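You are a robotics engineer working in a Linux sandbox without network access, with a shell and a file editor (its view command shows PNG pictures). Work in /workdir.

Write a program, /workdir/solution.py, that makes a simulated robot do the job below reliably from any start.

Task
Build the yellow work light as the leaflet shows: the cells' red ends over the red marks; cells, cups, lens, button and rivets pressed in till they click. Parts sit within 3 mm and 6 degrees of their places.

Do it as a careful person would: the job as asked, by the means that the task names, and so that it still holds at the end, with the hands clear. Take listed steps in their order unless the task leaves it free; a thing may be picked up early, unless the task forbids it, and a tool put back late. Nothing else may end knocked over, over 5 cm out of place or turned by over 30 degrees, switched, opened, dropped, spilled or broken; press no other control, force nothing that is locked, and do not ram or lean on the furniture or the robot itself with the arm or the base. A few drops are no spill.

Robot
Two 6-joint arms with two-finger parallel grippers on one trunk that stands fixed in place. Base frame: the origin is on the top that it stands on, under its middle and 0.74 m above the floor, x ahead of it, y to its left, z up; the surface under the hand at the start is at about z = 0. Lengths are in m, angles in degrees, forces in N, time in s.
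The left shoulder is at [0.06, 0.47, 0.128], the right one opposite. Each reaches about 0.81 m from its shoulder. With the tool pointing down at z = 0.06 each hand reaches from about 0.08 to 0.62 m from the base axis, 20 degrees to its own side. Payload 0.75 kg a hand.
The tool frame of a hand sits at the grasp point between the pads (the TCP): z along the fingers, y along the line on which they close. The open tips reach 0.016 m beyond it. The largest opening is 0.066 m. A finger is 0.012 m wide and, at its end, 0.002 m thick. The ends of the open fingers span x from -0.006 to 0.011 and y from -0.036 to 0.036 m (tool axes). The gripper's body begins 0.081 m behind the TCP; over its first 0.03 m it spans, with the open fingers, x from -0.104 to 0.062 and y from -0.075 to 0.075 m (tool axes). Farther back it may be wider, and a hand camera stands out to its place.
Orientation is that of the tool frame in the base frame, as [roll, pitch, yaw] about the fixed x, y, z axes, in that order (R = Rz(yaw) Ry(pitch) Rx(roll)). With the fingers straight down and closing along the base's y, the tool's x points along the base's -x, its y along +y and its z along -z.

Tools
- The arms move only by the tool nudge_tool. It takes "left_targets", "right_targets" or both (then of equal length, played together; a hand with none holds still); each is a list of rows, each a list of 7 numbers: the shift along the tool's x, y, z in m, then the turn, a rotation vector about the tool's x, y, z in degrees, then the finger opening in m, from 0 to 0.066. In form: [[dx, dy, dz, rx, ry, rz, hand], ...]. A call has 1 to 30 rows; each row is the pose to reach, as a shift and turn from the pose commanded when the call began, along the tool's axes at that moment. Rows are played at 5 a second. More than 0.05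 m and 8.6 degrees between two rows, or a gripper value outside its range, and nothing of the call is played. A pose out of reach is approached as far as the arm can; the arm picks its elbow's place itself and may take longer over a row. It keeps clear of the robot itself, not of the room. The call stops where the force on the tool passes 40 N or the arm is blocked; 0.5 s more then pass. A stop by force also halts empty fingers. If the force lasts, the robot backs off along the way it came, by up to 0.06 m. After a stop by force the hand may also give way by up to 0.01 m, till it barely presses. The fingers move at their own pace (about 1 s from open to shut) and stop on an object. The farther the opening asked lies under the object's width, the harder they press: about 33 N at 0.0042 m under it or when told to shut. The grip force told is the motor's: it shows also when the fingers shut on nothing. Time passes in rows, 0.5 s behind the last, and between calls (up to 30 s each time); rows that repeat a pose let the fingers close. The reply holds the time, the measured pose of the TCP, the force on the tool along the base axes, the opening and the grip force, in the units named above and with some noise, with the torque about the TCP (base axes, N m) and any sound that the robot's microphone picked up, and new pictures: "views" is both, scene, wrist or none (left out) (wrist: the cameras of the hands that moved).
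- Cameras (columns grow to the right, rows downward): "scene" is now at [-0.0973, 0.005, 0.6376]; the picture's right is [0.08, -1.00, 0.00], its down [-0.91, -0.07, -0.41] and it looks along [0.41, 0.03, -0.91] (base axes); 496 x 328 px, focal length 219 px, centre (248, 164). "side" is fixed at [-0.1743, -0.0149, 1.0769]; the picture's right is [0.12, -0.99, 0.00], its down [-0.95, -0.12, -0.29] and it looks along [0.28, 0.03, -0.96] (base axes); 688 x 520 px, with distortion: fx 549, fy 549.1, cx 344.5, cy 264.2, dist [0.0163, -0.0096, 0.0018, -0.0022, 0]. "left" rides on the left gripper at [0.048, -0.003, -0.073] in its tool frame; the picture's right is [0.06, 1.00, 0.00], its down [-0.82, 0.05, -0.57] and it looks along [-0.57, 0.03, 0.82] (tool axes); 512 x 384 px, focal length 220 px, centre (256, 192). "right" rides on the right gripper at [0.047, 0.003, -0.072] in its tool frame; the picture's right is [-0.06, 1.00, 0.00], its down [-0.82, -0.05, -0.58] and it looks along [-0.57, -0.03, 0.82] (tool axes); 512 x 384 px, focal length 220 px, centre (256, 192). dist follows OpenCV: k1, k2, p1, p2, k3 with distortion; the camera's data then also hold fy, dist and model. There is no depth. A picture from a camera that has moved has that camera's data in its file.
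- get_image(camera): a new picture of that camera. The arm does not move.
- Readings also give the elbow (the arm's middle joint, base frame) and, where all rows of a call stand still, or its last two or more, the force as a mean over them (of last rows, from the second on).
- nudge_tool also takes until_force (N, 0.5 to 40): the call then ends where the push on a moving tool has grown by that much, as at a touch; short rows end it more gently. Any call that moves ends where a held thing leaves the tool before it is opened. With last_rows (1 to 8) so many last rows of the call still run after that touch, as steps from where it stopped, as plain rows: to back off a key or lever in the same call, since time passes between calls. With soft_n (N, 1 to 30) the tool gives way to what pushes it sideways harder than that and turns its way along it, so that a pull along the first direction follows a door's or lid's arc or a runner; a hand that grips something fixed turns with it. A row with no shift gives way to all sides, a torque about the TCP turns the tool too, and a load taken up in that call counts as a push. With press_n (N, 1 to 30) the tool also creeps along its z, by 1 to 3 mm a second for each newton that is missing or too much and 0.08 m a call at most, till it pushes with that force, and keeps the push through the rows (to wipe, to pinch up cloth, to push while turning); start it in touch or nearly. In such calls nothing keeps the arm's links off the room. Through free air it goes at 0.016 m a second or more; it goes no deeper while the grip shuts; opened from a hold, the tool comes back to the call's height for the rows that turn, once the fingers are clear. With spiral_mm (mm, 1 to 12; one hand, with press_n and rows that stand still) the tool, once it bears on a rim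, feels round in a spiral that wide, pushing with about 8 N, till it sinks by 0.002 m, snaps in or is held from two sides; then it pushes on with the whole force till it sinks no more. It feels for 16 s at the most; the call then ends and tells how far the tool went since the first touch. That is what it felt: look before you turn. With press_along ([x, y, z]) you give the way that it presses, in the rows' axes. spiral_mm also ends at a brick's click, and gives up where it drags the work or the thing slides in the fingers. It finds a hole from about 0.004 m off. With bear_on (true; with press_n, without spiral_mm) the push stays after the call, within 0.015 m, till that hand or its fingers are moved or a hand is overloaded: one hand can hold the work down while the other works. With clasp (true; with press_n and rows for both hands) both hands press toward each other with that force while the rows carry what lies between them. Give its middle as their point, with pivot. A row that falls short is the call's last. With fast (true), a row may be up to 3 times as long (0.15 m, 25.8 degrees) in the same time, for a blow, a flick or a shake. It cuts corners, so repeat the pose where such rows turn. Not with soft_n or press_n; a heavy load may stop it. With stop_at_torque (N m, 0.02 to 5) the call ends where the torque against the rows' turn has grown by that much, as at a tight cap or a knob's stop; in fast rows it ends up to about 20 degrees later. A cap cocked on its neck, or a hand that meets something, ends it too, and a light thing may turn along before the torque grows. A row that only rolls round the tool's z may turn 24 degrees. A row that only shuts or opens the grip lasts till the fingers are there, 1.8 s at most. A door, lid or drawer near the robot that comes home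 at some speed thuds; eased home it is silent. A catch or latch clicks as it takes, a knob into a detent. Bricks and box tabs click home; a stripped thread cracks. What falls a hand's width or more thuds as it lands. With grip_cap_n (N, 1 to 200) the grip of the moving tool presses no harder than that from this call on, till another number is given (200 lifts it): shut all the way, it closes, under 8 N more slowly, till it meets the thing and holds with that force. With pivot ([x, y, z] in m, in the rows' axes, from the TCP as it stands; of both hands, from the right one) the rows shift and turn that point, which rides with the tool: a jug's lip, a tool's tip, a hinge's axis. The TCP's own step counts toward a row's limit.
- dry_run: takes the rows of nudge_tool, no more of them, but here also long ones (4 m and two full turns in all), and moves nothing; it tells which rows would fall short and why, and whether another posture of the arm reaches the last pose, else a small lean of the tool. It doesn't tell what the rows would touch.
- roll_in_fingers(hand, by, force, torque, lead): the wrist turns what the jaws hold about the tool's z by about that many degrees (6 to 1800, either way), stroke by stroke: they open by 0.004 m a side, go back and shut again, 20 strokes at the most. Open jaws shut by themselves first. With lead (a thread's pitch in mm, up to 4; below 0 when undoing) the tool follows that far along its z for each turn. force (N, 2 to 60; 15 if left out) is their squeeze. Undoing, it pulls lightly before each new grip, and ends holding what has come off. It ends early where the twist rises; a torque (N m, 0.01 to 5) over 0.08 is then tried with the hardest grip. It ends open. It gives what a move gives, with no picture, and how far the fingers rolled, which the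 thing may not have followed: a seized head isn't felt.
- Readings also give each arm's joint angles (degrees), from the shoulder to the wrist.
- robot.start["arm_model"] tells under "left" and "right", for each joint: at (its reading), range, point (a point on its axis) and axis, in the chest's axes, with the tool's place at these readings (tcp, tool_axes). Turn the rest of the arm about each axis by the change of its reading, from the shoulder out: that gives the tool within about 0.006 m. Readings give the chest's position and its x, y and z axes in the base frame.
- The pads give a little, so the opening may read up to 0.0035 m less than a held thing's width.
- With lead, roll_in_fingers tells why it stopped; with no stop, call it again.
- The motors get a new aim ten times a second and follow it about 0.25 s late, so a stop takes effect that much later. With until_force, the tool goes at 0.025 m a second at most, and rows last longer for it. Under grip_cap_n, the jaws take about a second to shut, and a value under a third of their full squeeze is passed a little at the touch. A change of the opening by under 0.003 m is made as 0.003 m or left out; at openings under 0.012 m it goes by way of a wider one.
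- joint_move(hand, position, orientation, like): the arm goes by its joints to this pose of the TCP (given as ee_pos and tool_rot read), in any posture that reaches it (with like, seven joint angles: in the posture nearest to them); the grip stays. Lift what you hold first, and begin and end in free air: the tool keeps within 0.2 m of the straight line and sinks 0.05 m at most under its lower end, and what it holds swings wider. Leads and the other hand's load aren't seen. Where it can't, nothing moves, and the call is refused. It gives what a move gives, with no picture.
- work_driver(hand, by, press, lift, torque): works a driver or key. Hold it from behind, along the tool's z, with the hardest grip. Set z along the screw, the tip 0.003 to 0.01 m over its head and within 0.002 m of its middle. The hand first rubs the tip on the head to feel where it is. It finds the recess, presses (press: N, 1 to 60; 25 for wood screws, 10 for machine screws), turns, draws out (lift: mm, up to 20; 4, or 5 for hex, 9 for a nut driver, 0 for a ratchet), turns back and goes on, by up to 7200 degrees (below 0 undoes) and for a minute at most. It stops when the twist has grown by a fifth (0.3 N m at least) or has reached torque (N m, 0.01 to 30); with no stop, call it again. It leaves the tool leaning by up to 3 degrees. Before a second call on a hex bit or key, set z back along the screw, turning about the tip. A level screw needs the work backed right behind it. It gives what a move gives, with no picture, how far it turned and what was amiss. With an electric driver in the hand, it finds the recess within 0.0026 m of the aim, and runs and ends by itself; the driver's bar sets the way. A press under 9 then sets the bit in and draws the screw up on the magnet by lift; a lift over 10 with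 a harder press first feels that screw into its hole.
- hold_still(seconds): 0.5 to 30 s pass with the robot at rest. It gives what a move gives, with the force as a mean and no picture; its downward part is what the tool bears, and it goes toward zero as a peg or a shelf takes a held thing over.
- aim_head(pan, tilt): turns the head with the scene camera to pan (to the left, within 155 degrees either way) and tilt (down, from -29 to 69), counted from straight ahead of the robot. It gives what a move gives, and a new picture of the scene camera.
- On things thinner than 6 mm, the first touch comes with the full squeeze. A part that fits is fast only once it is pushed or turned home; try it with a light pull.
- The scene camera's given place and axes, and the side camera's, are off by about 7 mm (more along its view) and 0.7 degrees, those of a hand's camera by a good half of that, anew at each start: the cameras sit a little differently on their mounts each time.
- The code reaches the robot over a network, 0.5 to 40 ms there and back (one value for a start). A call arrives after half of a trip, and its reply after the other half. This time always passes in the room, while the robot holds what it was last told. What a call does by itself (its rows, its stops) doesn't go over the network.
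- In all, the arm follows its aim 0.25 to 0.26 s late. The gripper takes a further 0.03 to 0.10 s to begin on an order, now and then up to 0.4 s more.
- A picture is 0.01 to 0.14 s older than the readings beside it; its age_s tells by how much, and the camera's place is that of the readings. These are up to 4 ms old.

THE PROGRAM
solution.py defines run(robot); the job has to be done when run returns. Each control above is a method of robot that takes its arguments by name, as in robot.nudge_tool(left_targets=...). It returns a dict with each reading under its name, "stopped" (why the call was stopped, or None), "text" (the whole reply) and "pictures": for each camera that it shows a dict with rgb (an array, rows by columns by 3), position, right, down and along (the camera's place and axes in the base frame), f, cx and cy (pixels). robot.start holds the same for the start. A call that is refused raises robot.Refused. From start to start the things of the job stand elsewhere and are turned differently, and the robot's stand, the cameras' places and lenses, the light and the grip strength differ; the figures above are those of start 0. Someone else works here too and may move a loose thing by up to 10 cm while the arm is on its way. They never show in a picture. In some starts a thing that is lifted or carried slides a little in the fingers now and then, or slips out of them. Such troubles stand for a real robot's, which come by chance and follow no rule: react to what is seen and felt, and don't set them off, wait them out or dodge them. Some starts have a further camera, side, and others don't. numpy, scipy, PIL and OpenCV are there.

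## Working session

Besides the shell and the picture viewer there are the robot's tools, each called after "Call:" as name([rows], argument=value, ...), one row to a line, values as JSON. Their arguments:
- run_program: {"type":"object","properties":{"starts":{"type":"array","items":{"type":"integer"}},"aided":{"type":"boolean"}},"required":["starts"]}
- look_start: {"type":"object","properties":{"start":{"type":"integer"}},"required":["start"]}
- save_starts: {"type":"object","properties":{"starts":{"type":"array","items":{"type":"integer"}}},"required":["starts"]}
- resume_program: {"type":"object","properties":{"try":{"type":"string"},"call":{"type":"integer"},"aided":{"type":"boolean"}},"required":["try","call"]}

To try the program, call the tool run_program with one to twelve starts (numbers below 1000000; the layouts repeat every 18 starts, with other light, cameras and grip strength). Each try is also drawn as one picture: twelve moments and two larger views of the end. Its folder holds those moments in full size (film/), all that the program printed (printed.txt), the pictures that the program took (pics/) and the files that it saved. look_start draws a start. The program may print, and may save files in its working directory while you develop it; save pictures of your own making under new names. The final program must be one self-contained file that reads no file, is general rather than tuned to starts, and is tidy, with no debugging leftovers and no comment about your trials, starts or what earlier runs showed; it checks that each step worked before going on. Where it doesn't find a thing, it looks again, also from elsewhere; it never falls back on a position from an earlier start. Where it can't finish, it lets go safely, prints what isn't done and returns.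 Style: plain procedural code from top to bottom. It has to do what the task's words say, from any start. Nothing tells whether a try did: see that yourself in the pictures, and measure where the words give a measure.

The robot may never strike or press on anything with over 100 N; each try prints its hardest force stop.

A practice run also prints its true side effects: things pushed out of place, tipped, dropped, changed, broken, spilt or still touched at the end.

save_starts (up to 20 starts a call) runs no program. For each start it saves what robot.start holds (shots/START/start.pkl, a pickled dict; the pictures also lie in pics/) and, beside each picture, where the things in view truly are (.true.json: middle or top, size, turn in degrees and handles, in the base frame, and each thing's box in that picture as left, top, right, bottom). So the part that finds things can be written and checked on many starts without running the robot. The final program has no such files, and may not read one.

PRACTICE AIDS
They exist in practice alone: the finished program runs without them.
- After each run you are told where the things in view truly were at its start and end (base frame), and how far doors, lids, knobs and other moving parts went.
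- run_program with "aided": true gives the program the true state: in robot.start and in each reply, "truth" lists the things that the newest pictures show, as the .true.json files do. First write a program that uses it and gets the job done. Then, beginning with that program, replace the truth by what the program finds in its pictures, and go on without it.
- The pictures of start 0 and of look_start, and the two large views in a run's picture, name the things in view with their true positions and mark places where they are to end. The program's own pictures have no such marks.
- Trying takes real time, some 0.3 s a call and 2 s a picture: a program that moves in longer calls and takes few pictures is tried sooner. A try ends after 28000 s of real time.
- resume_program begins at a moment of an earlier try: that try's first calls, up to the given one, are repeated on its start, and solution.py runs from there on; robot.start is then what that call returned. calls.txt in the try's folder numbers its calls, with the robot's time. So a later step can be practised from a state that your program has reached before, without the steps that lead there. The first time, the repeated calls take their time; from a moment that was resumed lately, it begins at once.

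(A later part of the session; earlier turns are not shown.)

```bash
cd /workdir && md5sum solution.py && wc -l src/*.py && diff -r src src_039; ls runs | tail -15
```

```text
2113d0eca0c193bc36877ae85d47908d  solution.py
    62 src/10_geom.py
    75 src/20_shapes.py
    65 src/25_parts.py
    49 src/27_job.py
   227 src/30_vision.py
    45 src/35_fingers.py
   145 src/40_arms.py
   100 src/45_room.py
   178 src/47_moves.py
   191 src/50_survey.py
   380 src/60_look.py
   158 src/70_plan.py
   356 src/80_work.py
    77 src/90_run.py
  2108 total
diff -r src/60_look.py src_039/60_look.py
59c59
< def search_turns(thing, radius):
---
> def search_turns(job, thing, radius):
62c62
<     if kind in ROUND or radius < 20 or form_of(thing) == "upright rivet":
---
>     if kind in ROUND or radius < 20 or on_light(job, kind, thing["pose"]):
67c67
<     return [flip + yaw for flip in range(0, circle, 180) for yaw in (0, -4, 4, -8, 8)]
---
>     return [flip + yaw for flip in range(0, 180 if thing["sure"] else circle, 180) for yaw in (0, -4, 4, -8, 8)]
83,98d82
< def split_seats(job, kind):
<     """The poses of this kind's seats: those that are filled, and those that are still empty."""
<     poses = [job["back"]["pose"] @ seat for other, seat in STEPS if other == kind]
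<     return poses[:-job["left"][kind]], poses[-job["left"][kind]:]
< 
< 
< def landings(job, thing):
<     """The footings on which a part that fell may have come to rest: the table and, if it is near, the light."""
<     foot, kind = footing(thing), thing["kind"]
<     level = flat(*foot[:2, 3], heading(foot[:, 0]))
<     if kind == "back" or ground_gaps((SHAPES["back"], inv(job["back"]["pose"]), 0), level[None, :3, 3])[0] > 70:
<         return [foot]
<     height = (split_seats(job, kind)[1][0] @ inv(lying(kind)))[2, 3]
<     return [level] + [raised(level, height + above) for above in (2, FITS[kind]["entry"] + 2)]
< 
< 
102c86
<     view, feet = dict(view, open=view["open"].copy()), landings(job, thing) if thing.get("fallen") else [footing(thing)]
---
>     view, feet = dict(view, open=view["open"].copy()), [footing(thing)]
104,106c88,90
<         twins = [twin["pose"] for twin in things_of(job, kind) if twin is not thing and twin["sure"]]
<         for pose in twins + split_seats(job, kind)[0]:
<             hide(view, apply(pose, skin(kind)))
---
>         for twin in things_of(job, kind):
>             if twin is not thing and twin["sure"]:
>                 hide(view, apply(twin["pose"], skin(kind)))
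117c101
<     fit = best_from([foot @ turn(z=yaw) for foot in feet for yaw in search_turns(thing, radius)], radius)
---
>     fit = best_from([foot @ turn(z=yaw) for foot in feet for yaw in search_turns(job, thing, radius)], radius)
131c115
<         thing.update(pose=fit["pose"], sure=True, fallen=False, certainty=fit["certainty"], seer=view["hand"])
---
>         thing.update(pose=fit["pose"], sure=True, certainty=fit["certainty"], seer=view["hand"])
diff -r src/80_work.py src_039/80_work.py
321c321
<             thing.update(pose=resting(job, thing["kind"], tool(arm) @ arm["hold"])[0], sure=False, fallen=True)
---
>             thing.update(pose=resting(job, thing["kind"], tool(arm) @ arm["hold"])[0], sure=False)
038_start7313
038_start7314
038_start7315
039_start8112
039_start8113
039_start8114
039_start8115
039_start8116
039_start8117
039_start8118
039_start8119
039_start8120
039_start8121
039_start8122
039_start8123
```

```bash
cd /workdir && cat src/60_look.py
```

```text
# ---------------------------------------------------------------------------------------------
# Close looks with a hand's camera
# ---------------------------------------------------------------------------------------------

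REACHES = (6, 4, 3, 2.5, 2, 2)
ROUND = ("cup", "button")


def nominal_mount(hand):
    side = np.sign(SHOULDERS[hand][1])
    right, along = unit(np.array([0.0595 * side, 0.998, 0])), unit(np.array([-0.574, 0.0343 * side, 0.818]))
    mount = shift(47.5, -3 * side, -72.5)
    mount[:3, :3] = Rotation.from_matrix(np.array([right, np.cross(along, right), along]).T).as_matrix()
    return mount


def look(job, arm):
    picture = play(job, arm, [arm["aim"]], views="wrist")["pictures"][arm["hand"]]
    check_hold(arm)
    view = make_view(picture, tool(arm) @ arm["mount"])
    hide_fingers(view, arm["mount"], arm["opening"])
    arm["optics"] = {key: view[key] for key in ("f", "centre", "open")}
    if arm["held"]:
        arm["held"]["pose"] = tool(arm) @ arm["hold"]
    return dict(view, picture=picture, hand=arm["hand"])


def neighbours(job, thing):
    return [(shape_of(other), other["pose"]) for other in job["things"] if other is not thing and other["sure"]
            and np.linalg.norm(other["pose"][:2, 3] - thing["pose"][:2, 3]) < 45 + reach_of(other) + reach_of(thing)]


def reach_of(thing):
    return FOOTPRINTS[thing["kind"]][0] / 2


def on_light(job, kind, pose):
    if kind in ("back", "stand"):
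        return False
    x, y, z = apply(inv(job["back"]["pose"]), pose[:3, 3])
    return abs(x) < 105 and abs(y) < 28 and z > 8


def resting(job, kind, pose):
    """The belief that a thing rests on the table, the stand or the light, about where the pose puts it."""
    if on_light(job, kind, pose):
        return belief(pose, (6, 6, 3, 3, 3, 5 if len(SHAPES[kind]["boxes"]) else 0.1), pose)
    foot = pose @ inv(lying(kind))
    gap = min([np.linalg.norm(np.maximum(abs(apply(inv(stand["pose"]), foot[:3, 3])[:2]) - (90, 40), 0))
               for stand in things_of(job, "stand") if kind != "stand"], default=99)
    leaning = kind == "cell" and gap < 33
    level = flat(foot[0, 3], foot[1, 3], heading(foot[:, 0]), 6 if gap == 0 else 2 * leaning)
    spread = (20, 20, 2.5 if gap < 10 or leaning else 1, 0.5, 8 if leaning else 0.5, 0.1 if kind in ROUND else 15)
    return belief(level @ lying(kind), spread, level)


def search_turns(thing, radius):
    """By which angles a thing may be turned from how it is thought to lie."""
    kind = thing["kind"]
    if kind in ROUND or radius < 20 or form_of(thing) == "upright rivet":
        return (0,)
    circle = 180 if kind in ("switch", "lens") or kind == "back" and thing["sure"] else 360
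    if radius > 50 or kind in ("switch", "rivet"):
        return range(-circle // 2, circle // 2, 6 if reach_of(thing) > 50 else 15)
    return [flip + yaw for flip in range(0, circle, 180) for yaw in (0, -4, 4, -8, 8)]


def pictured(job, pose):
    """Whether a find lies behind the leaflet's foot, and so is only a drawing on it."""
    x, y, _ = apply(inv(job["leaflet"]), pose[:3, 3])
    return x > 15 and abs(y) < 205


def onto_stand(job, foot, farthest):
    """The nearest footing well within a stand's edges, if it is near. On that grey, white has other edges than on the mat."""
    moves = [apply(stand["pose"], np.clip(apply(inv(stand["pose"]), foot[:3, 3]), (-72, -22, 6), (72, 22, 6))) - foot[:3, 3]
             for stand in things_of(job, "stand")]
    return [shift(*move) @ foot for move in moves if 3 < np.linalg.norm(move) < farthest]


def split_seats(job, kind):
    """The poses of this kind's seats: those that are filled, and those that are still empty."""
    poses = [job["back"]["pose"] @ seat for other, seat in STEPS if other == kind]
    return poses[:-job["left"][kind]], poses[-job["left"][kind]:]


def landings(job, thing):
    """The footings on which a part that fell may have come to rest: the table and, if it is near, the light."""
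    foot, kind = footing(thing), thing["kind"]
    level = flat(*foot[:2, 3], heading(foot[:, 0]))
    if kind == "back" or ground_gaps((SHAPES["back"], inv(job["back"]["pose"]), 0), level[None, :3, 3])[0] > 70:
        return [foot]
    height = (split_seats(job, kind)[1][0] @ inv(lying(kind)))[2, 3]
    return [level] + [raised(level, height + above) for above in (2, FITS[kind]["entry"] + 2)]


def best_fit(job, view, thing, radius):
    """Seeks a thing within `radius` of where it is thought to be, and a long one that fits ill also along its length."""
    kind, solid, others = thing["kind"], shape_of(thing), neighbours(job, thing)
    view, feet = dict(view, open=view["open"].copy()), landings(job, thing) if thing.get("fallen") else [footing(thing)]
    if radius > 28 or not thing["sure"]:
        twins = [twin["pose"] for twin in things_of(job, kind) if twin is not thing and twin["sure"]]
        for pose in twins + split_seats(job, kind)[0]:
            hide(view, apply(pose, skin(kind)))
        if kind == "rivet":
            feet += onto_stand(job, feet[0], radius + 10)

    def best_from(footings, radius):
        starts, fits = [slide(view, solid, foot @ lying(kind), radius, others) for foot in footings], []
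        for _, pose in sorted(starts, key=lambda start: pictured(job, start[1]) - start[0])[:3]:
            level, certainty = resting(job, kind, pose)
            fits.append(refine(view, solid, pose, (shift(*(thing["pose"] - level)[:2, 3]) @ level, certainty), others, REACHES))
        return max(fits, key=merit)

    fit = best_from([foot @ turn(z=yaw) for foot in feet for yaw in search_turns(thing, radius)], radius)
    if reach_of(thing) > 30 and fit["score"] < 0.85 and not on_light(job, kind, thing["pose"]):
        foot = fit["pose"] @ inv(lying(kind))
        along = best_from([foot @ shift(x) for x in np.linspace(-0.6, 0.6, 10) * min(2 * reach_of(thing), 150)], 10)
        if along["score"] > max(fit["score"] + 0.08, 0.7) and merit(along) > 1.15 * merit(fit):
            return along
    return fit


def locate(job, view, thing, radius, least=None):
    """Sets a thing's pose from a picture, and tells whether it was found there."""
    fit = best_fit(job, view, thing, radius)
    found = fit["score"] > (least or (0.48 if reach_of(thing) > 30 else 0.55)) and fit["count"] > 9 and not pictured(job, fit["pose"])
    if found:
        thing.update(pose=fit["pose"], sure=True, fallen=False, certainty=fit["certainty"], seer=view["hand"])
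    return found


def in_sight(view, thing):
    """The share of a thing that lies in the open part of a picture."""
    local = apply(inv(view["pose"]) @ thing["pose"], skin(thing["kind"]))
    return np.mean(sample(view["open"], project(view, local)) * (local[:, 2] > 30) * (np.linalg.norm(local, axis=1) < 330))


def seen_by(job, thing, hand):
    """Whether this hand measured the thing. The two arms agree at the light, but not far from it."""
    return thing is job["back"] or thing["sure"] and thing["seer"] == hand


def locate_around(job, view, point):
    """Finds the things near a point that this hand has not measured yet."""
    for thing in sorted(job["things"], key=lambda thing: -reach_of(thing)):
        near = np.linalg.norm(thing["pose"][:2, 3] - point[:2]) < 130 + reach_of(thing)
        if near and not seen_by(job, thing, view["hand"]) and in_sight(view, thing) > (0.5 if reach_of(thing) > 50 else 0.9):
            locate(job, view, thing, 28)


def viewpoints(job, arm, point, distance, leans, margin=12):
    """The clear poses from which the camera sees a point from above, with their joint angles and leans."""
    points, around, found = moving_points(arm), obstacles(job, arm["held"]), []
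    for lean, roll in leans:
        for yaw in range(0, 360, 30):
            pose = shift(*point) @ turn(z=yaw) @ turn(y=180 - lean) @ turn(x=roll) @ shift(0.14 * distance - 47.5, 0, 72.5 - distance)
            q, swept = joints_for(arm, pose), apply(pose, points)
            if suits(arm, pose, 5) and swept[:, 2].min() > 30 + margin and clearance(around, swept, margin) >= margin:
                found.append((pose, q, np.hypot(lean, roll)))
    return found


def look_at(job, arm, thing, distance=165, margin=12):
    """Takes a picture of a thing, a long one lying across it."""
    def cost(choice):
        pose, q, lean = choice
        lengthwise = abs(pose[:3, 0] @ footing(thing)[:3, 0]) * (reach_of(thing) > 30)
        return lean / 12 + abs(q - arm["joints"])[3:].max() / 150 + abs(q[5]) / 150 + 3 * lengthwise ** 2

    for leans in (((0, 0), (15, 0), (0, -15), (0, 15)), ((30, 0), (15, -25), (15, 25), (-15, 0), (42, 0))):
        for farther in (0, 45):
            for pose, _, _ in sorted(viewpoints(job, arm, footing(thing)[:3, 3], distance + farther, leans, margin), key=cost)[:4]:
                if find_way(job, arm, pose, margin):
                    travel(job, arm, pose, margin, 0.7)
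                    return look(job, arm)
    raise Trouble("the %s cannot be looked at" % thing["kind"])


def nearer_arm(job, thing):
    return min(job["arms"].values(),
               key=lambda arm: np.linalg.norm(SHOULDERS[arm["hand"]] - thing["pose"][:3, 3]) - 150 * arm["known"])


def other_arm(job, arm):
    return next(other for other in job["arms"].values() if other is not arm)


def take_turn(job, arm):
    park(job, other_arm(job, arm))


def forget(job, thing):
    job["things"] = [other for other in job["things"] if other is not thing]


def seek(job, arm, thing):
    """Looks closely at a thing and at what lies round it, and from farther off if it is not where it was."""
    take_turn(job, arm)
    for distance, radius in ((165, 28), (215, 50), (255, 110)):
        view = look_at(job, arm, thing, distance + reach_of(thing) / 5)
        found = locate(job, view, thing, radius)
        locate_around(job, view, thing["pose"][:3, 3])
        if found:
            return radius < 50 or locate(job, look_at(job, arm, thing, 165 + reach_of(thing) / 5), thing, 28)
    return False


def sweep(job, kind):
    """Looks the table over with the hands' cameras, spot by spot, till a thing of this kind is known."""
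    for x, y in ((x, y * side) for side in SIDES[::-1] for x, y in ((170, 110), (370, 110), (400, 370), (190, 290))):
        spot = {"kind": kind, "pose": shift(x, y) @ lying(kind)}
        arm = nearer_arm(job, spot)
        take_turn(job, arm)
        take_stock(job, look_at(job, arm, spot, 280))
        if things_of(job, kind):
            return


def inspect(job, arm, thing):
    """Makes sure of a loose thing. One that is not there, or never was where a hand can go, is forgotten."""
    try:
        found = seek(job, arm, thing)
    except Trouble:
        if thing["sure"]:
            raise
        found = False
    if not found:
        forget(job, thing)
        job["refuted"].append((thing["kind"], footing(thing)[:2, 3]))
    return found


def find_hold(job, arm, view):
    """Measures how the part sits in the fingers. That it has slid or pivoted is believed only if that fits clearly better."""
    thing, pose, pads = arm["held"], tool(arm) @ arm["hold"], tool(arm) @ shift(3.5, 0, 10)
    thing["pose"], long = pose, reach_of(thing) > 30
    solid, others = shape_of(thing), neighbours(job, thing)
    axes = pads @ turn(y=heading(-pads[2, (2, 0)]))
    ways = axes[:3, (0, 2)].T * [[long], [1]]
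    starts = [slide(view, solid, pads @ turn(y=pitch) @ inv(pads) @ pose, 10 if long else 6, others, ways)
              for pitch in ((0, -5, 5, -10, 10, -15, 15) if long else (0,))]
    fits = [(1.12, refine(view, solid, pose, belief(pose, (0.5 + 0.5 * long, 0.25, 0.4, 0.5, 0.5, 0.5), axes), others, REACHES))]
    spread = (2, 0.25, 1.5, 0.5, 2, 0.5) if long else (0.4, 0.25, 1.5, 0.5, 0.5, 0.5)
    for _, start in [(0, pose)] + sorted(starts, key=lambda start: -start[0])[:2]:
        fits.append((1, refine(view, solid, start, belief(start, spread, axes), others, REACHES)))
    fit = max(fits, key=lambda pair: pair[0] * merit(pair[1]))[1]
    if fit["score"] > 0.45:
        thing["pose"], arm["hold"] = fit["pose"], inv(tool(arm)) @ fit["pose"]


# ---------------------------------------------------------------------------------------------
# Learning where an arm truly is, from pictures of the light's back
# ---------------------------------------------------------------------------------------------

def swung(hand, angle):
    """The turn about an arm's waist."""
    return shift(*SHOULDERS[hand]) @ turn(z=angle) @ shift(*-SHOULDERS[hand])


def solve_arm(arm, other, sightings, known, spread):
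    """Sets the joints' offsets and the camera's seat that explain the sightings.

    A waist's offset shows only where both arms see the same thing. So this gives the other arm's,
    along with the back's pose and the number of sightings that agree.
    """
    def mounted(x):
        return stepped(TIP, x[9:15]) @ inv(TIP) @ arm["first mount"]

    def placed(x):
        return swung(other["hand"], x[15]) @ flat(*(np.r_[known[:2, 3], heading(known[:, 0])] + x[:3]))

    def misses(x):
        eye, back = mounted(x), placed(x)
        return np.array([weights @ step_between(seen, inv(forward(arm["hand"], q + x[3:9]) @ eye) @ back)
                         for q, seen, weights in sightings])

    spreads = np.r_[spread, spread, spread / 3, 1, 1.5, 1.5, 3, 3, 3, 0.2, 0.2, 0.4, 0.5, 0.5, 0.3, 1]
    x, sizes = np.zeros(16), 0
    for _ in range(4):
        x = least_squares(lambda x: np.r_[(misses(x) / np.hypot(1, sizes / 3)).ravel(), x / spreads], x, method="lm").x
        sizes = np.linalg.norm(misses(x), axis=1, keepdims=True)
    arm["offsets"], arm["mount"] = x[3:9], mounted(x)
    return placed(x), x[15], np.sum(sizes < 8)


def sight_back(job, arm, view, radius, turns, heights):
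    """The back's pose in a picture, without trusting the arm: as a pose, and as a sighting for solve_arm."""
    back = job["back"]
    starts = [slide(view, shape_of(back), raised(back["pose"], z) @ turn(z=yaw), radius) for yaw in turns for z in heights]
    fits = [refine(view, shape_of(back), pose, belief(pose, (30, 30, 30, 10, 10, 10)), reaches=(9, 7, 6) + REACHES)
            for _, pose in sorted(starts, key=lambda start: -start[0])[:4]]
    fit = max(fits, key=merit)
    if fit["score"] < 0.5 or fit["count"] < 40:
        return None, None
    noise = 0.3 * np.linalg.inv(fit["certainty"] + 1e-4 * np.eye(6)) + np.diag([0.2, 0.2, 0.2, 0.05, 0.05, 0.05]) ** 2
    return fit["pose"], (arm["joints"], inv(view["pose"]) @ fit["pose"], np.linalg.inv(np.linalg.cholesky(noise)))


def right_way_round(view, pose):
    """The bare back's pose or its half turn. Little but the white plus signs on its floor tells its ends apart."""
    def brightness(pose):
        return sample(view["features"], project(view, apply(inv(view["pose"]) @ pose, PLUS_SIGNS)))[:, 0].sum()

    return max((pose, pose @ turn(z=180)), key=brightness)


def spread_out(choices, count):
    """So many viewpoints whose wrists differ most, in the order of the hand's turn."""
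    if not choices:
        return []
    wrists = np.array([q[3:] * (1, 1.5, 0.35) for _, q, _ in choices])
    chosen = [int(np.linalg.norm(wrists - wrists.mean(axis=0), axis=1).argmax())]
    while len(chosen) < min(count, len(choices)):
        chosen.append(int(np.linalg.norm(wrists[:, None] - wrists[chosen], axis=2).min(axis=1).argmax()))
    return sorted((choices[number] for number in chosen), key=lambda choice: choice[1][5])


def shift_rough(job, by):
    """Shifts all that is known only from the head's camera."""
    job["bias"], job["leaflet"] = job["bias"] + by, shift(*by) @ job["leaflet"]
    for thing in job["things"]:
        thing["pose"] = thing["pose"] if thing["sure"] else shift(*by) @ thing["pose"]


def correct_waist(job, arm, angle):
    """Swings what an arm has measured along with its waist's offset."""
    swing, before = swung(arm["hand"], angle), job["back"]["pose"]
    arm["offsets"] = arm["offsets"] + (angle, 0, 0, 0, 0, 0)
    for thing in job["things"]:
        thing["pose"] = swing @ thing["pose"] if thing["sure"] else thing["pose"]
    shift_rough(job, (swing @ before - before)[:3, 3])


def circle_back(job, arm):
    """Pictures the back from all round, solving the arm as it goes. Gives the other arm's waist offset, or None."""
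    back, before, other = job["back"], job["back"]["pose"], other_arm(job, arm)
    view = look_at(job, arm, back, 215, 30)
    arm["mount"] = arm["first mount"] = fit_mount(view["picture"], nominal_mount(arm["hand"]), arm["opening"])
    view = look(job, arm)
    pose, sighting = sight_back(job, arm, view, 66, (-8, -4, 0, 4, 8), (-12, 0, 12))
    if pose is not None and not back["sure"]:
        back["pose"] = right_way_round(view, pose)
        pose, sighting = sight_back(job, arm, view, 4, (0,), (0,))
    if pose is None:
        return None
    prior, sightings = (before, 0.6) if back["sure"] else (pose, 100), [sighting]
    back["pose"], waist, agreeing = solve_arm(arm, other, sightings, *prior)
    choices = []
    for leans in (((0, 0), (22, 0), (-12, 0), (8, -20), (8, 20)), ((35, 0), (-25, 0), (25, -22), (25, 22), (0, -32), (0, 32))):
        choices += viewpoints(job, arm, raised(back["pose"], 15)[:3, 3], 175, leans, 18) if len(choices) < 15 else []
    for goal, _, _ in spread_out(choices, 6):
        if abs(arm["offsets"]).max() > 15:
            return None
        if find_way(job, arm, goal, 15):
            travel(job, arm, goal, 15, 0.6)
            pose, sighting = sight_back(job, arm, look(job, arm), 30, (-3, 0, 3), (0,))
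            if pose is not None:
                sightings.append(sighting)
                back["pose"], waist, agreeing = solve_arm(arm, other, sightings, *prior)
    return waist if agreeing >= 3 and len(sightings) >= 4 else None


def calibrate(job, arm):
    """Tells whether the arm is known now; if not, all stays as it was."""
    back, before, waist = job["back"], job["back"]["pose"], None
    take_turn(job, arm)
    try:
        waist = circle_back(job, arm)
    finally:
        pose, back["pose"] = back["pose"], before
        if waist is None:
            arm["offsets"] = np.zeros(6)
    if waist is not None:
        correct_waist(job, other_arm(job, arm), waist)
        back.update(pose=pose, sure=True)
        arm["known"] = True
    return arm["known"]
```

```bash
cd /workdir && cat src/80_work.py src/90_run.py
```

```text
# ---------------------------------------------------------------------------------------------
# Picking up, laying down and pressing in
# ---------------------------------------------------------------------------------------------

ASIDES = [(0, 0), (0, 0), (0, 0), (1, 0.7), (-1, -0.7), (-1, 0.7), (1, -0.7)]


def pick(job, thing, choice):
    arm, grasp, kind = choice["arm"], choice["grasp"], thing["kind"]
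    hover = apply(thing["pose"], skin(kind))[:, 2].max() - apply(thing["pose"] @ grasp, TIP[:3, 3])[2] + 10
    arm["tried"] += [thing["pose"] @ grasp, choice["target"] @ grasp]
    take_turn(job, arm)
    if not seen_by(job, thing, arm["hand"]):
        locate_around(job, look_at(job, arm, thing), thing["pose"][:3, 3])
    arm["grip"] = choice["opening"]
    travel(job, arm, raised(thing["pose"] @ grasp, hover + 8))
    run_up(job, arm, raised(thing["pose"] @ grasp, hover))
    before = thing["pose"]
    if not locate(job, look(job, arm), thing, 9, 0.4) or np.linalg.norm((thing["pose"] - before)[:2, 3]) > 20:
        raise Trouble("the %s has moved" % kind)
    goal = thing["pose"] @ grasp
    align(job, arm, raised(goal, hover), TIP[:3, 3], 1.3)
    sink(job, arm, goal)
    if height_over(arm, goal) > 3:
        rise(job, arm, hover)
        raise Trouble("the fingers did not get round the %s" % kind)
    set_grip(job, arm, 0)
    arm.update(held=thing, width=choice["width"], hold=inv(stepped(grasp, step_between(goal, tool(arm)) * (1, 0, 1, 0, 1, 0))))
    if not on_light(job, kind, thing["pose"]):
        thing["home"] = thing["pose"]
    rise(job, arm, 22)
    find_hold(job, arm, look(job, arm))


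def let_go(job, arm, height):
    """Opens a little, but not so far that the fingers' backs bear on anything, and goes up."""
    thing = arm["held"]
    thing["pose"], arm["held"] = tool(arm) @ arm["hold"], None
    set_grip(job, arm, arm["width"] + 6)
    if arm["opening"] < arm["grip"] - 0.8:
        set_grip(job, arm, arm["opening"] - 3.2)
    rise(job, arm, height)
    set_grip(job, arm, 66)


def lay_down(job, arm, target):
    thing = arm["held"]
    travel(job, arm, raised(target, 20) @ inv(arm["hold"]))
    find_hold(job, arm, look(job, arm))
    run_up(job, arm, raised(target, 10) @ inv(arm["hold"]))
    align(job, arm, raised(target, 10) @ inv(arm["hold"]), arm["hold"][:3, 3], 3)
    sink(job, arm, raised(target, -2) @ inv(arm["hold"]))
    ease_off(job, arm)
    let_go(job, arm, apply(target, skin(thing["kind"]))[:, 2].max() + 20)
    thing["pose"] = resting(job, thing["kind"], thing["pose"])[0]
    locate(job, look(job, arm), thing, 12)


def no_grip(job, thing):
    job["daring"] = min(job["daring"] + 3, 15)
    return Trouble("the %s cannot be gripped" % thing["kind"])


def set_aside(job, thing, site, then=None):
    thing["troubles"] = thing.get("troubles", 0) + 1
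    choice = plan_aside(job, thing, site, then)
    if choice is None:
        raise no_grip(job, thing)
    pick(job, thing, choice)
    lay_down(job, choice["arm"], choice["target"])
    thing.update(troubles=0, laid=True)


def put_back(job, arm):
    """Lays the held part where it came from, or on another free spot."""
    thing = arm["held"]
    around = obstacles(job, thing)
    for spots in chain([[thing["home"]]], islice(free_spots(job, thing, job["back"]["pose"]), 10)):
        costs = [pose_cost(arm, spot @ inv(arm["hold"]), arm["width"] + 7, around, 45) for spot in spots]
        if min(costs) < np.inf:
            return lay_down(job, arm, spots[np.argmin(costs)])
    raise Trouble("there is no room for the %s" % thing["kind"])


def feel(job, arm):
    """Feels round in a small spiral for a deep hole. On anything shallow this would only drag the light along."""
    play(job, arm, [arm["aim"]] * 2, press_n=6, spiral_mm=3, press_along=(-tool(arm)[2, :3]).tolist())
    arm.update(aim=arm["joints"], adrift=True)


def press(job, arm, forces):
    """Bears straight down with the fingertips, harder and harder, till something clicks."""
    aim, give, clicks = aim_at(arm, arm["joints"]), yielding(arm, arm["joints"]), job["clicks"]
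    for force in forces:
        reply = play(job, arm, [aim + give * (force - less) for less in (3, 0, 0)])
        if job["clicks"] > clicks or reply["stopped"]:
            break
    ease_off(job, arm)


def track_light(job, view):
    """Corrects the light's pose as far as a picture adds to what is known."""
    back = job["back"]
    prior = belief(back["pose"], (1, 1, 1, 0.3, 0.3, 0.3))
    fit = refine(view, shape_of(back), back["pose"], prior, neighbours(job, back), (4, 3, 2.5, 2))
    if fit["score"] > 0.4 and fit["count"] > 15:
        back["pose"] = fit["pose"]


def doubt_at(point, certainty):
    """How far sideways a point of the light may be off, where a picture gives its pose this certainty."""
    lever = np.c_[np.eye(3), np.cross(np.eye(3), point).T * RAD][:2]
    return np.sqrt(np.linalg.eigvalsh(lever @ np.linalg.inv(certainty / 8 + belief(np.eye(4), (5, 5, 2, 1, 1, 3))[1]) @ lever.T).max())


def foresee(job, arm, pose):
    """The certainty that a picture from this pose would give of the light, past the held part."""
    back, view = job["back"], dict(arm["optics"], pose=pose @ arm["mount"])
    lines = outline(view, shape_of(back), back["pose"], [(shape_of(arm["held"]), pose @ arm["hold"])])
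    seen = inv(view["pose"]) @ back["pose"]
    slopes = edge_slopes(view, seen, lines["edges"][:, :3], image_normals(view, seen, lines["edges"])[1])
    return 0.6 * slopes.T @ (slopes * lines["weight"][:, None])


def find_light(job, view):
    job["light lost"] = not any(locate(job, view, job["back"], radius, least) for least in (0.65, None) for radius in (10, 28))
    return not job["light lost"]


def sight_seat(job, arm, goal, seat):
    """Looks at the light past the held part, from near the pose at which the part goes in."""
    back, around, choices = job["back"], obstacles(job, arm["held"]), []
    beside = unit(goal[:3, 1] * (1, 1, 0))
    for forth, aside in ((forth, aside) for forth in (-15, 15, 50, 85) for aside in (0, -60, 60)):
        pose = within_reach(arm, shift(*(forth * np.cross((0, 0, 1), beside) + aside * beside)) @ raised(goal, 30))
        if suits(arm, pose, 0) and clearance(around, apply(pose, moving_points(arm)), 8) >= 8:
            choices.append((doubt_at(seat, foresee(job, arm, pose)), np.hypot(forth, aside) / 250, pose))
    for doubt, _, pose in sorted(choices, key=lambda choice: sum(choice[:2]))[:3]:
        travel(job, arm, pose, easing=0.6)
        if find_light(job, look(job, arm)) and doubt_at(seat, back["certainty"]) < doubt + 1.2:
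            return
    raise Trouble("the %s's seat is not in sight" % arm["held"]["kind"])


def held_level(job, arm, place):
    """Whether the held part is still level. One that has pivoted on a wall would jam if it were pressed."""
    find_hold(job, arm, look(job, arm))
    return (arm["held"]["pose"] @ inv(job["back"]["pose"] @ place))[2, 2] > np.cos(4 * RAD)


def correct_depth(arm, early):
    """A part that touches down too early lies farther along the camera's line of sight than was thought."""
    sight = unit((arm["hold"] - arm["mount"])[:3, 3])
    drop = -tool(arm)[2, :3] @ sight
    if drop > 0.5 and early > 0:
        arm["hold"] = shift(*sight * min(early, 5) / drop) @ arm["hold"]


def insert(job, arm, place):
    """Brings the held part between its guides, presses it if it is to click, and lets go."""
    back, kind, clicks = job["back"], arm["held"]["kind"], job["clicks"]
    fit = FITS[kind]
    hover, pressed, presses = fit["entry"] - fit["release"] + 5, fit["clicks"] and not fit["release"], 0

    def goal(height, aside=(0, 0)):
        return back["pose"] @ shift(*aside, height) @ place @ inv(arm["hold"])

    def under(height):
        return job["clicks"] > clicks or height_over(arm, goal(-fit["release"])) < height

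    for attempt, aside in enumerate(ASIDES):
        sight_seat(job, arm, goal(hover), place[:3, 3])
        travel(job, arm, goal(hover + 5), 4)
        run_up(job, arm, goal(hover))
        view = look(job, arm)
        find_hold(job, arm, view)
        track_light(job, view)
        align(job, arm, goal(hover, aside), arm["hold"][:3, 3], 0.6)
        sink(job, arm, goal(0 if fit["release"] else -2, aside))
        check_hold(arm)
        if not under(fit["guided"]) and attempt % 2 and kind in ("button", "rivet"):
            feel(job, arm)
        elif kind == "rivet":
            correct_depth(arm, height_over(arm, goal(hover - 5.5)))
        if pressed and job["clicks"] == clicks and under(max(fit["guided"], 6)) and (kind != "cell" or held_level(job, arm, place)):
            press(job, arm, (10, 17, 24, 31))
            presses += 1
        if job["clicks"] > clicks or under(fit["snug"] + 0.25 * attempt) and (attempt or not pressed):
            return let_go(job, arm, 45)
        rise(job, arm, 10 - height_over(arm, goal(hover)))
        if presses == 3:
            break
    job["light lost"] = True
    raise Trouble("the %s does not go in" % kind)


def tamp(job, thing):
    """Presses a part that stands in its guides with the fingertips."""
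    kind, back = thing["kind"], job["back"]
    top = apply(inv(back["pose"]), thing["pose"][:3, 3] * (1, 1, 0) + (0, 0, apply(thing["pose"], skin(kind))[:, 2].max()))
    opening, around = 12 if kind == "cup" else 0, obstacles(job, thing)
    choices = [(arm, shift(*top) @ turn(z=yaw) @ turn(y=180 - lean) @ inv(TIP), lean)
               for arm in job["arms"].values() for yaw in range(0, 360, 30) for lean in (0, 12, -12, 24)]
    costs = [pose_cost(arm, back["pose"] @ place, opening, around, 40) + abs(lean) / 4
             + 20 * (not can_press(arm, back["pose"] @ place, opening))
             + np.linalg.norm(step_between(tool(arm), back["pose"] @ place)) / 150 for arm, place, lean in choices]
    if min(costs) == np.inf:
        raise Trouble("the %s cannot be pressed" % kind)
    arm, place, _ = choices[np.argmin(costs)]
    arm["tried"].append(back["pose"] @ place)
    take_turn(job, arm)
    arm["grip"] = opening
    travel(job, arm, raised(back["pose"] @ place, 22))
    clicks, meant = job["clicks"], inv(back["pose"]) @ thing["pose"]
    if not find_light(job, look(job, arm)):
        raise Trouble("the light is not where it was")
    thing["pose"] = back["pose"] @ meant
    run_up(job, arm, raised(back["pose"] @ place, 8))
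    align(job, arm, raised(back["pose"] @ place, 8), TIP[:3, 3], 1.2)
    sink(job, arm, raised(back["pose"] @ place, -14))
    if job["clicks"] == clicks:
        press(job, arm, (12, 19, 26, 33, 50))
    rise(job, arm, 45)
    set_grip(job, arm, 66)


# ---------------------------------------------------------------------------------------------
# One step of the leaflet, and getting over troubles
# ---------------------------------------------------------------------------------------------

def add_to_light(job, thing, seat):
    back, (x, y, z) = job["back"], seat[:3, 3]
    if thing["kind"] == "cell":
        added = [box(x - 32.3, x + 20.3, -6.5, 6.5, 5, 19, "green", False), box(x + 20.3, x + 32.3, -6.5, 6.5, 5, 19, "red", False)]
    else:
        added = [(kind, tuple(np.add(size, (x, y, z, x, y, z) if kind == "box" else (x, y, z, z, 0, 0))), surface, edges)
                 for kind, size, surface, edges in SOLIDS[form_of(thing)] if (kind, surface) != ("box", "hole")]
    back["solids"] = back.get("solids", SOLIDS["back"]) + added
    back["shape"] = shape(back["solids"], 2.5)
    forget(job, thing)
    job["left"][thing["kind"]] -= 1
    job["daring"] = 0
    for arm in job["arms"].values():
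        arm["tried"] = []


def next_part(job, kind):
    """The part to take next: one that was left on the light, else the least tried and nearest."""
    misled = sum(kind == other for other, _ in job["refuted"]) % 4 > 1
    for search in (sweep, survey) if misled else (survey, sweep):
        if not things_of(job, kind):
            search(job, kind)
    if not things_of(job, kind):
        job["refuted"] = []
        raise Trouble("no %s is in sight" % kind)
    return min(things_of(job, kind), key=lambda thing: (
        not on_light(job, kind, thing["pose"]), thing.get("troubles", 0),
        from_shoulder(nearer_arm(job, thing)["hand"], thing["pose"][:3, 3]) * (not thing.get("laid"))))


def lies_home(job, view, thing, seat):
    """Whether a picture shows a part lying level and down on its seat."""
    found = locate(job, view, thing, 6)
    off = inv(job["back"]["pose"] @ seat) @ thing["pose"]
    return found and np.linalg.norm(off[:2, 3]) < 3.5 and off[2, 3] < 2.8 and off[2, 2] > np.cos(3.5 * RAD)


def fit_part(job, kind, seat):
    """One go at a step of the leaflet; tells whether the step is done."""
    if np.linalg.norm((job["site"] - job["back"]["pose"])[:2, 3]) > 40 and not any(prepare_site(job) for _ in range(8)):
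        return False
    thing = next_part(job, kind)
    if not inspect(job, nearer_arm(job, thing), thing):
        return False
    targets = seats(job, kind, seat)
    choice = plan(job, thing, thing["pose"], targets, DEAREST)
    if choice is None:
        set_aside(job, thing, job["back"]["pose"], targets)
        return False
    arm, place = choice["arm"], inv(job["back"]["pose"]) @ choice["target"]
    pick(job, thing, choice)
    clicks = job["clicks"]
    insert(job, arm, place)
    view = look(job, arm)
    track_light(job, view)
    if FITS[kind]["clicks"] and job["clicks"] == clicks:
        tamp(job, thing)
    done = job["clicks"] > clicks if FITS[kind]["clicks"] else lies_home(job, view, thing, seat)
    if done:
        add_to_light(job, thing, seat)
    return done


def regain_light(job):
    """Finds the light again, with the head's camera if a hand's does not, and with it what lies on it."""
    back, before, arm = job["back"], job["back"]["pose"], nearer_arm(job, job["back"])
    riders = [thing for thing in job["things"] if on_light(job, thing["kind"], thing["pose"])]
    if not seek(job, arm, back):
        seen = glimpse(job, "back" if job["left"]["front"] else "front", before)
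        back["pose"] = seen @ turn(z=0 if seen[:3, 0] @ before[:3, 0] > 0 else 180)
        arm = nearer_arm(job, back)
        if not seek(job, arm, back):
            back["pose"] = before
            raise Trouble("the light is not in sight")
    if "solids" not in back:
        view = look(job, arm)
        back["pose"] = right_way_round(view, back["pose"])
        locate(job, view, back, 10)
    for thing in riders:
        thing["pose"] = back["pose"] @ inv(before) @ thing["pose"]
    job["light lost"] = False


def recover(job):
    """Frees the hands after a trouble, and finds the light again if it was lost."""
    for arm in job["arms"].values():
        thing = arm["held"]
        if thing and not holding(arm):
            thing.update(pose=resting(job, thing["kind"], tool(arm) @ arm["hold"])[0], sure=False, fallen=True)
            arm["held"] = None
            rise(job, arm, 35)
        if arm["held"]:
            put_back(job, arm)
        elif arm["grip"] < 66:
            rise(job, arm, 20)
            set_grip(job, arm, 66)
    if job["light lost"]:
        regain_light(job)


def prepare_site(job):
    """One go at getting the back to where it can be built on; tells whether it is there."""
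    back = job["back"]
    site, near = choose_site(job)
    if np.linalg.norm(step_between(site, back["pose"])[[0, 1, 5]]) < 12:
        job["site"] = site
        return True
    arm = nearer_arm(job, back)
    for _, thing in near:
        if not thing["sure"]:
            inspect(job, arm, thing)
            return False
    if near and near[0][0] < 14:
        if inspect(job, arm, near[0][1]):
            set_aside(job, near[0][1], site)
        return False
    choice = plan(job, back, back["pose"], [site, site @ turn(z=180)])
    if choice is None:
        raise no_grip(job, back)
    job["light lost"] = True
    pick(job, back, choice)
    lay_down(job, choice["arm"], choice["target"])
    job["light lost"], job["site"] = False, site
    return True


# ---------------------------------------------------------------------------------------------
# The whole job
# ---------------------------------------------------------------------------------------------

def new_job(robot):
    """All that the program knows of the arms, the things on the table and its own progress."""
    arms = {hand: {"hand": hand, "offsets": np.zeros(6), "mount": nominal_mount(hand), "known": False,
                   "grip": 66.0, "adrift": True, "held": None, "tried": []} for hand in SHOULDERS}
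    job = {"robot": robot, "arms": arms, "things": [], "refuted": [], "bias": np.zeros(3), "leaflet": None,
           "light lost": False, "clicks": 0, "daring": 0,
           "left": {kind: max(1, sum(kind == step[0] for step in STEPS)) for kind in FOOTPRINTS}}
    take_readings(job, robot.start)
    for arm in arms.values():
        arm["aim"] = arm["joints"]
    return job


def persist(job, tries, step, *details):
    """Has so many goes at a step, and tells whether one of them did it."""
    for _ in range(tries):
        try:
            recover(job)
            if step(job, *details):
                return True
        except (Trouble, np.linalg.LinAlgError) as trouble:
            print("Trying again:", trouble)
    return False


def find_room(job):
    """Finds the leaflet, which also tells where the wall and the next work place are."""
    clear_hands(job)
    for pan, tilt in GLANCES:
        job["leaflet"] = find_leaflet(scene_view(job, pan, tilt))
        if job["leaflet"] is not None:
            return True
    return False


def find_back(job):
    """Finds the light's back, and learns the nearer arm from it."""
    back = job["back"] = next_part(job, "back")
    if not calibrate(job, nearer_arm(job, back)):
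        forget(job, back)
    return back["sure"]


def correct_head(job):
    """Learns from the back, whose place is known now, how far off the head's camera is."""
    bias = (job["back"]["pose"] - glimpse(job, "back", job["back"]["pose"]))[:3, 3]
    if np.linalg.norm(bias) < 50:
        shift_rough(job, bias)
    return True


def ready_arms(job):
    job["light lost"] = not all(arm["known"] or calibrate(job, arm) for arm in job["arms"].values())
    return not job["light lost"]


def build(job, steps):
    """Works through the leaflet's steps, and gives those that are left."""
    while steps and persist(job, 20, fit_part, *steps[0]):
        steps = steps[1:]
    return steps


def run(robot):
    job = new_job(robot)
    preparations = ((2, find_room), (4, find_back), (2, correct_head), (16, prepare_site), (4, ready_arms))
    ready = all(persist(job, tries, step) for tries, step in preparations)
    left = build(job, STEPS) if ready else STEPS
    job["light lost"] = False
    persist(job, 3, clear_hands)
    print("Not done: " + ", ".join(kind for kind, _ in left) if left else "The work light is built.")
```

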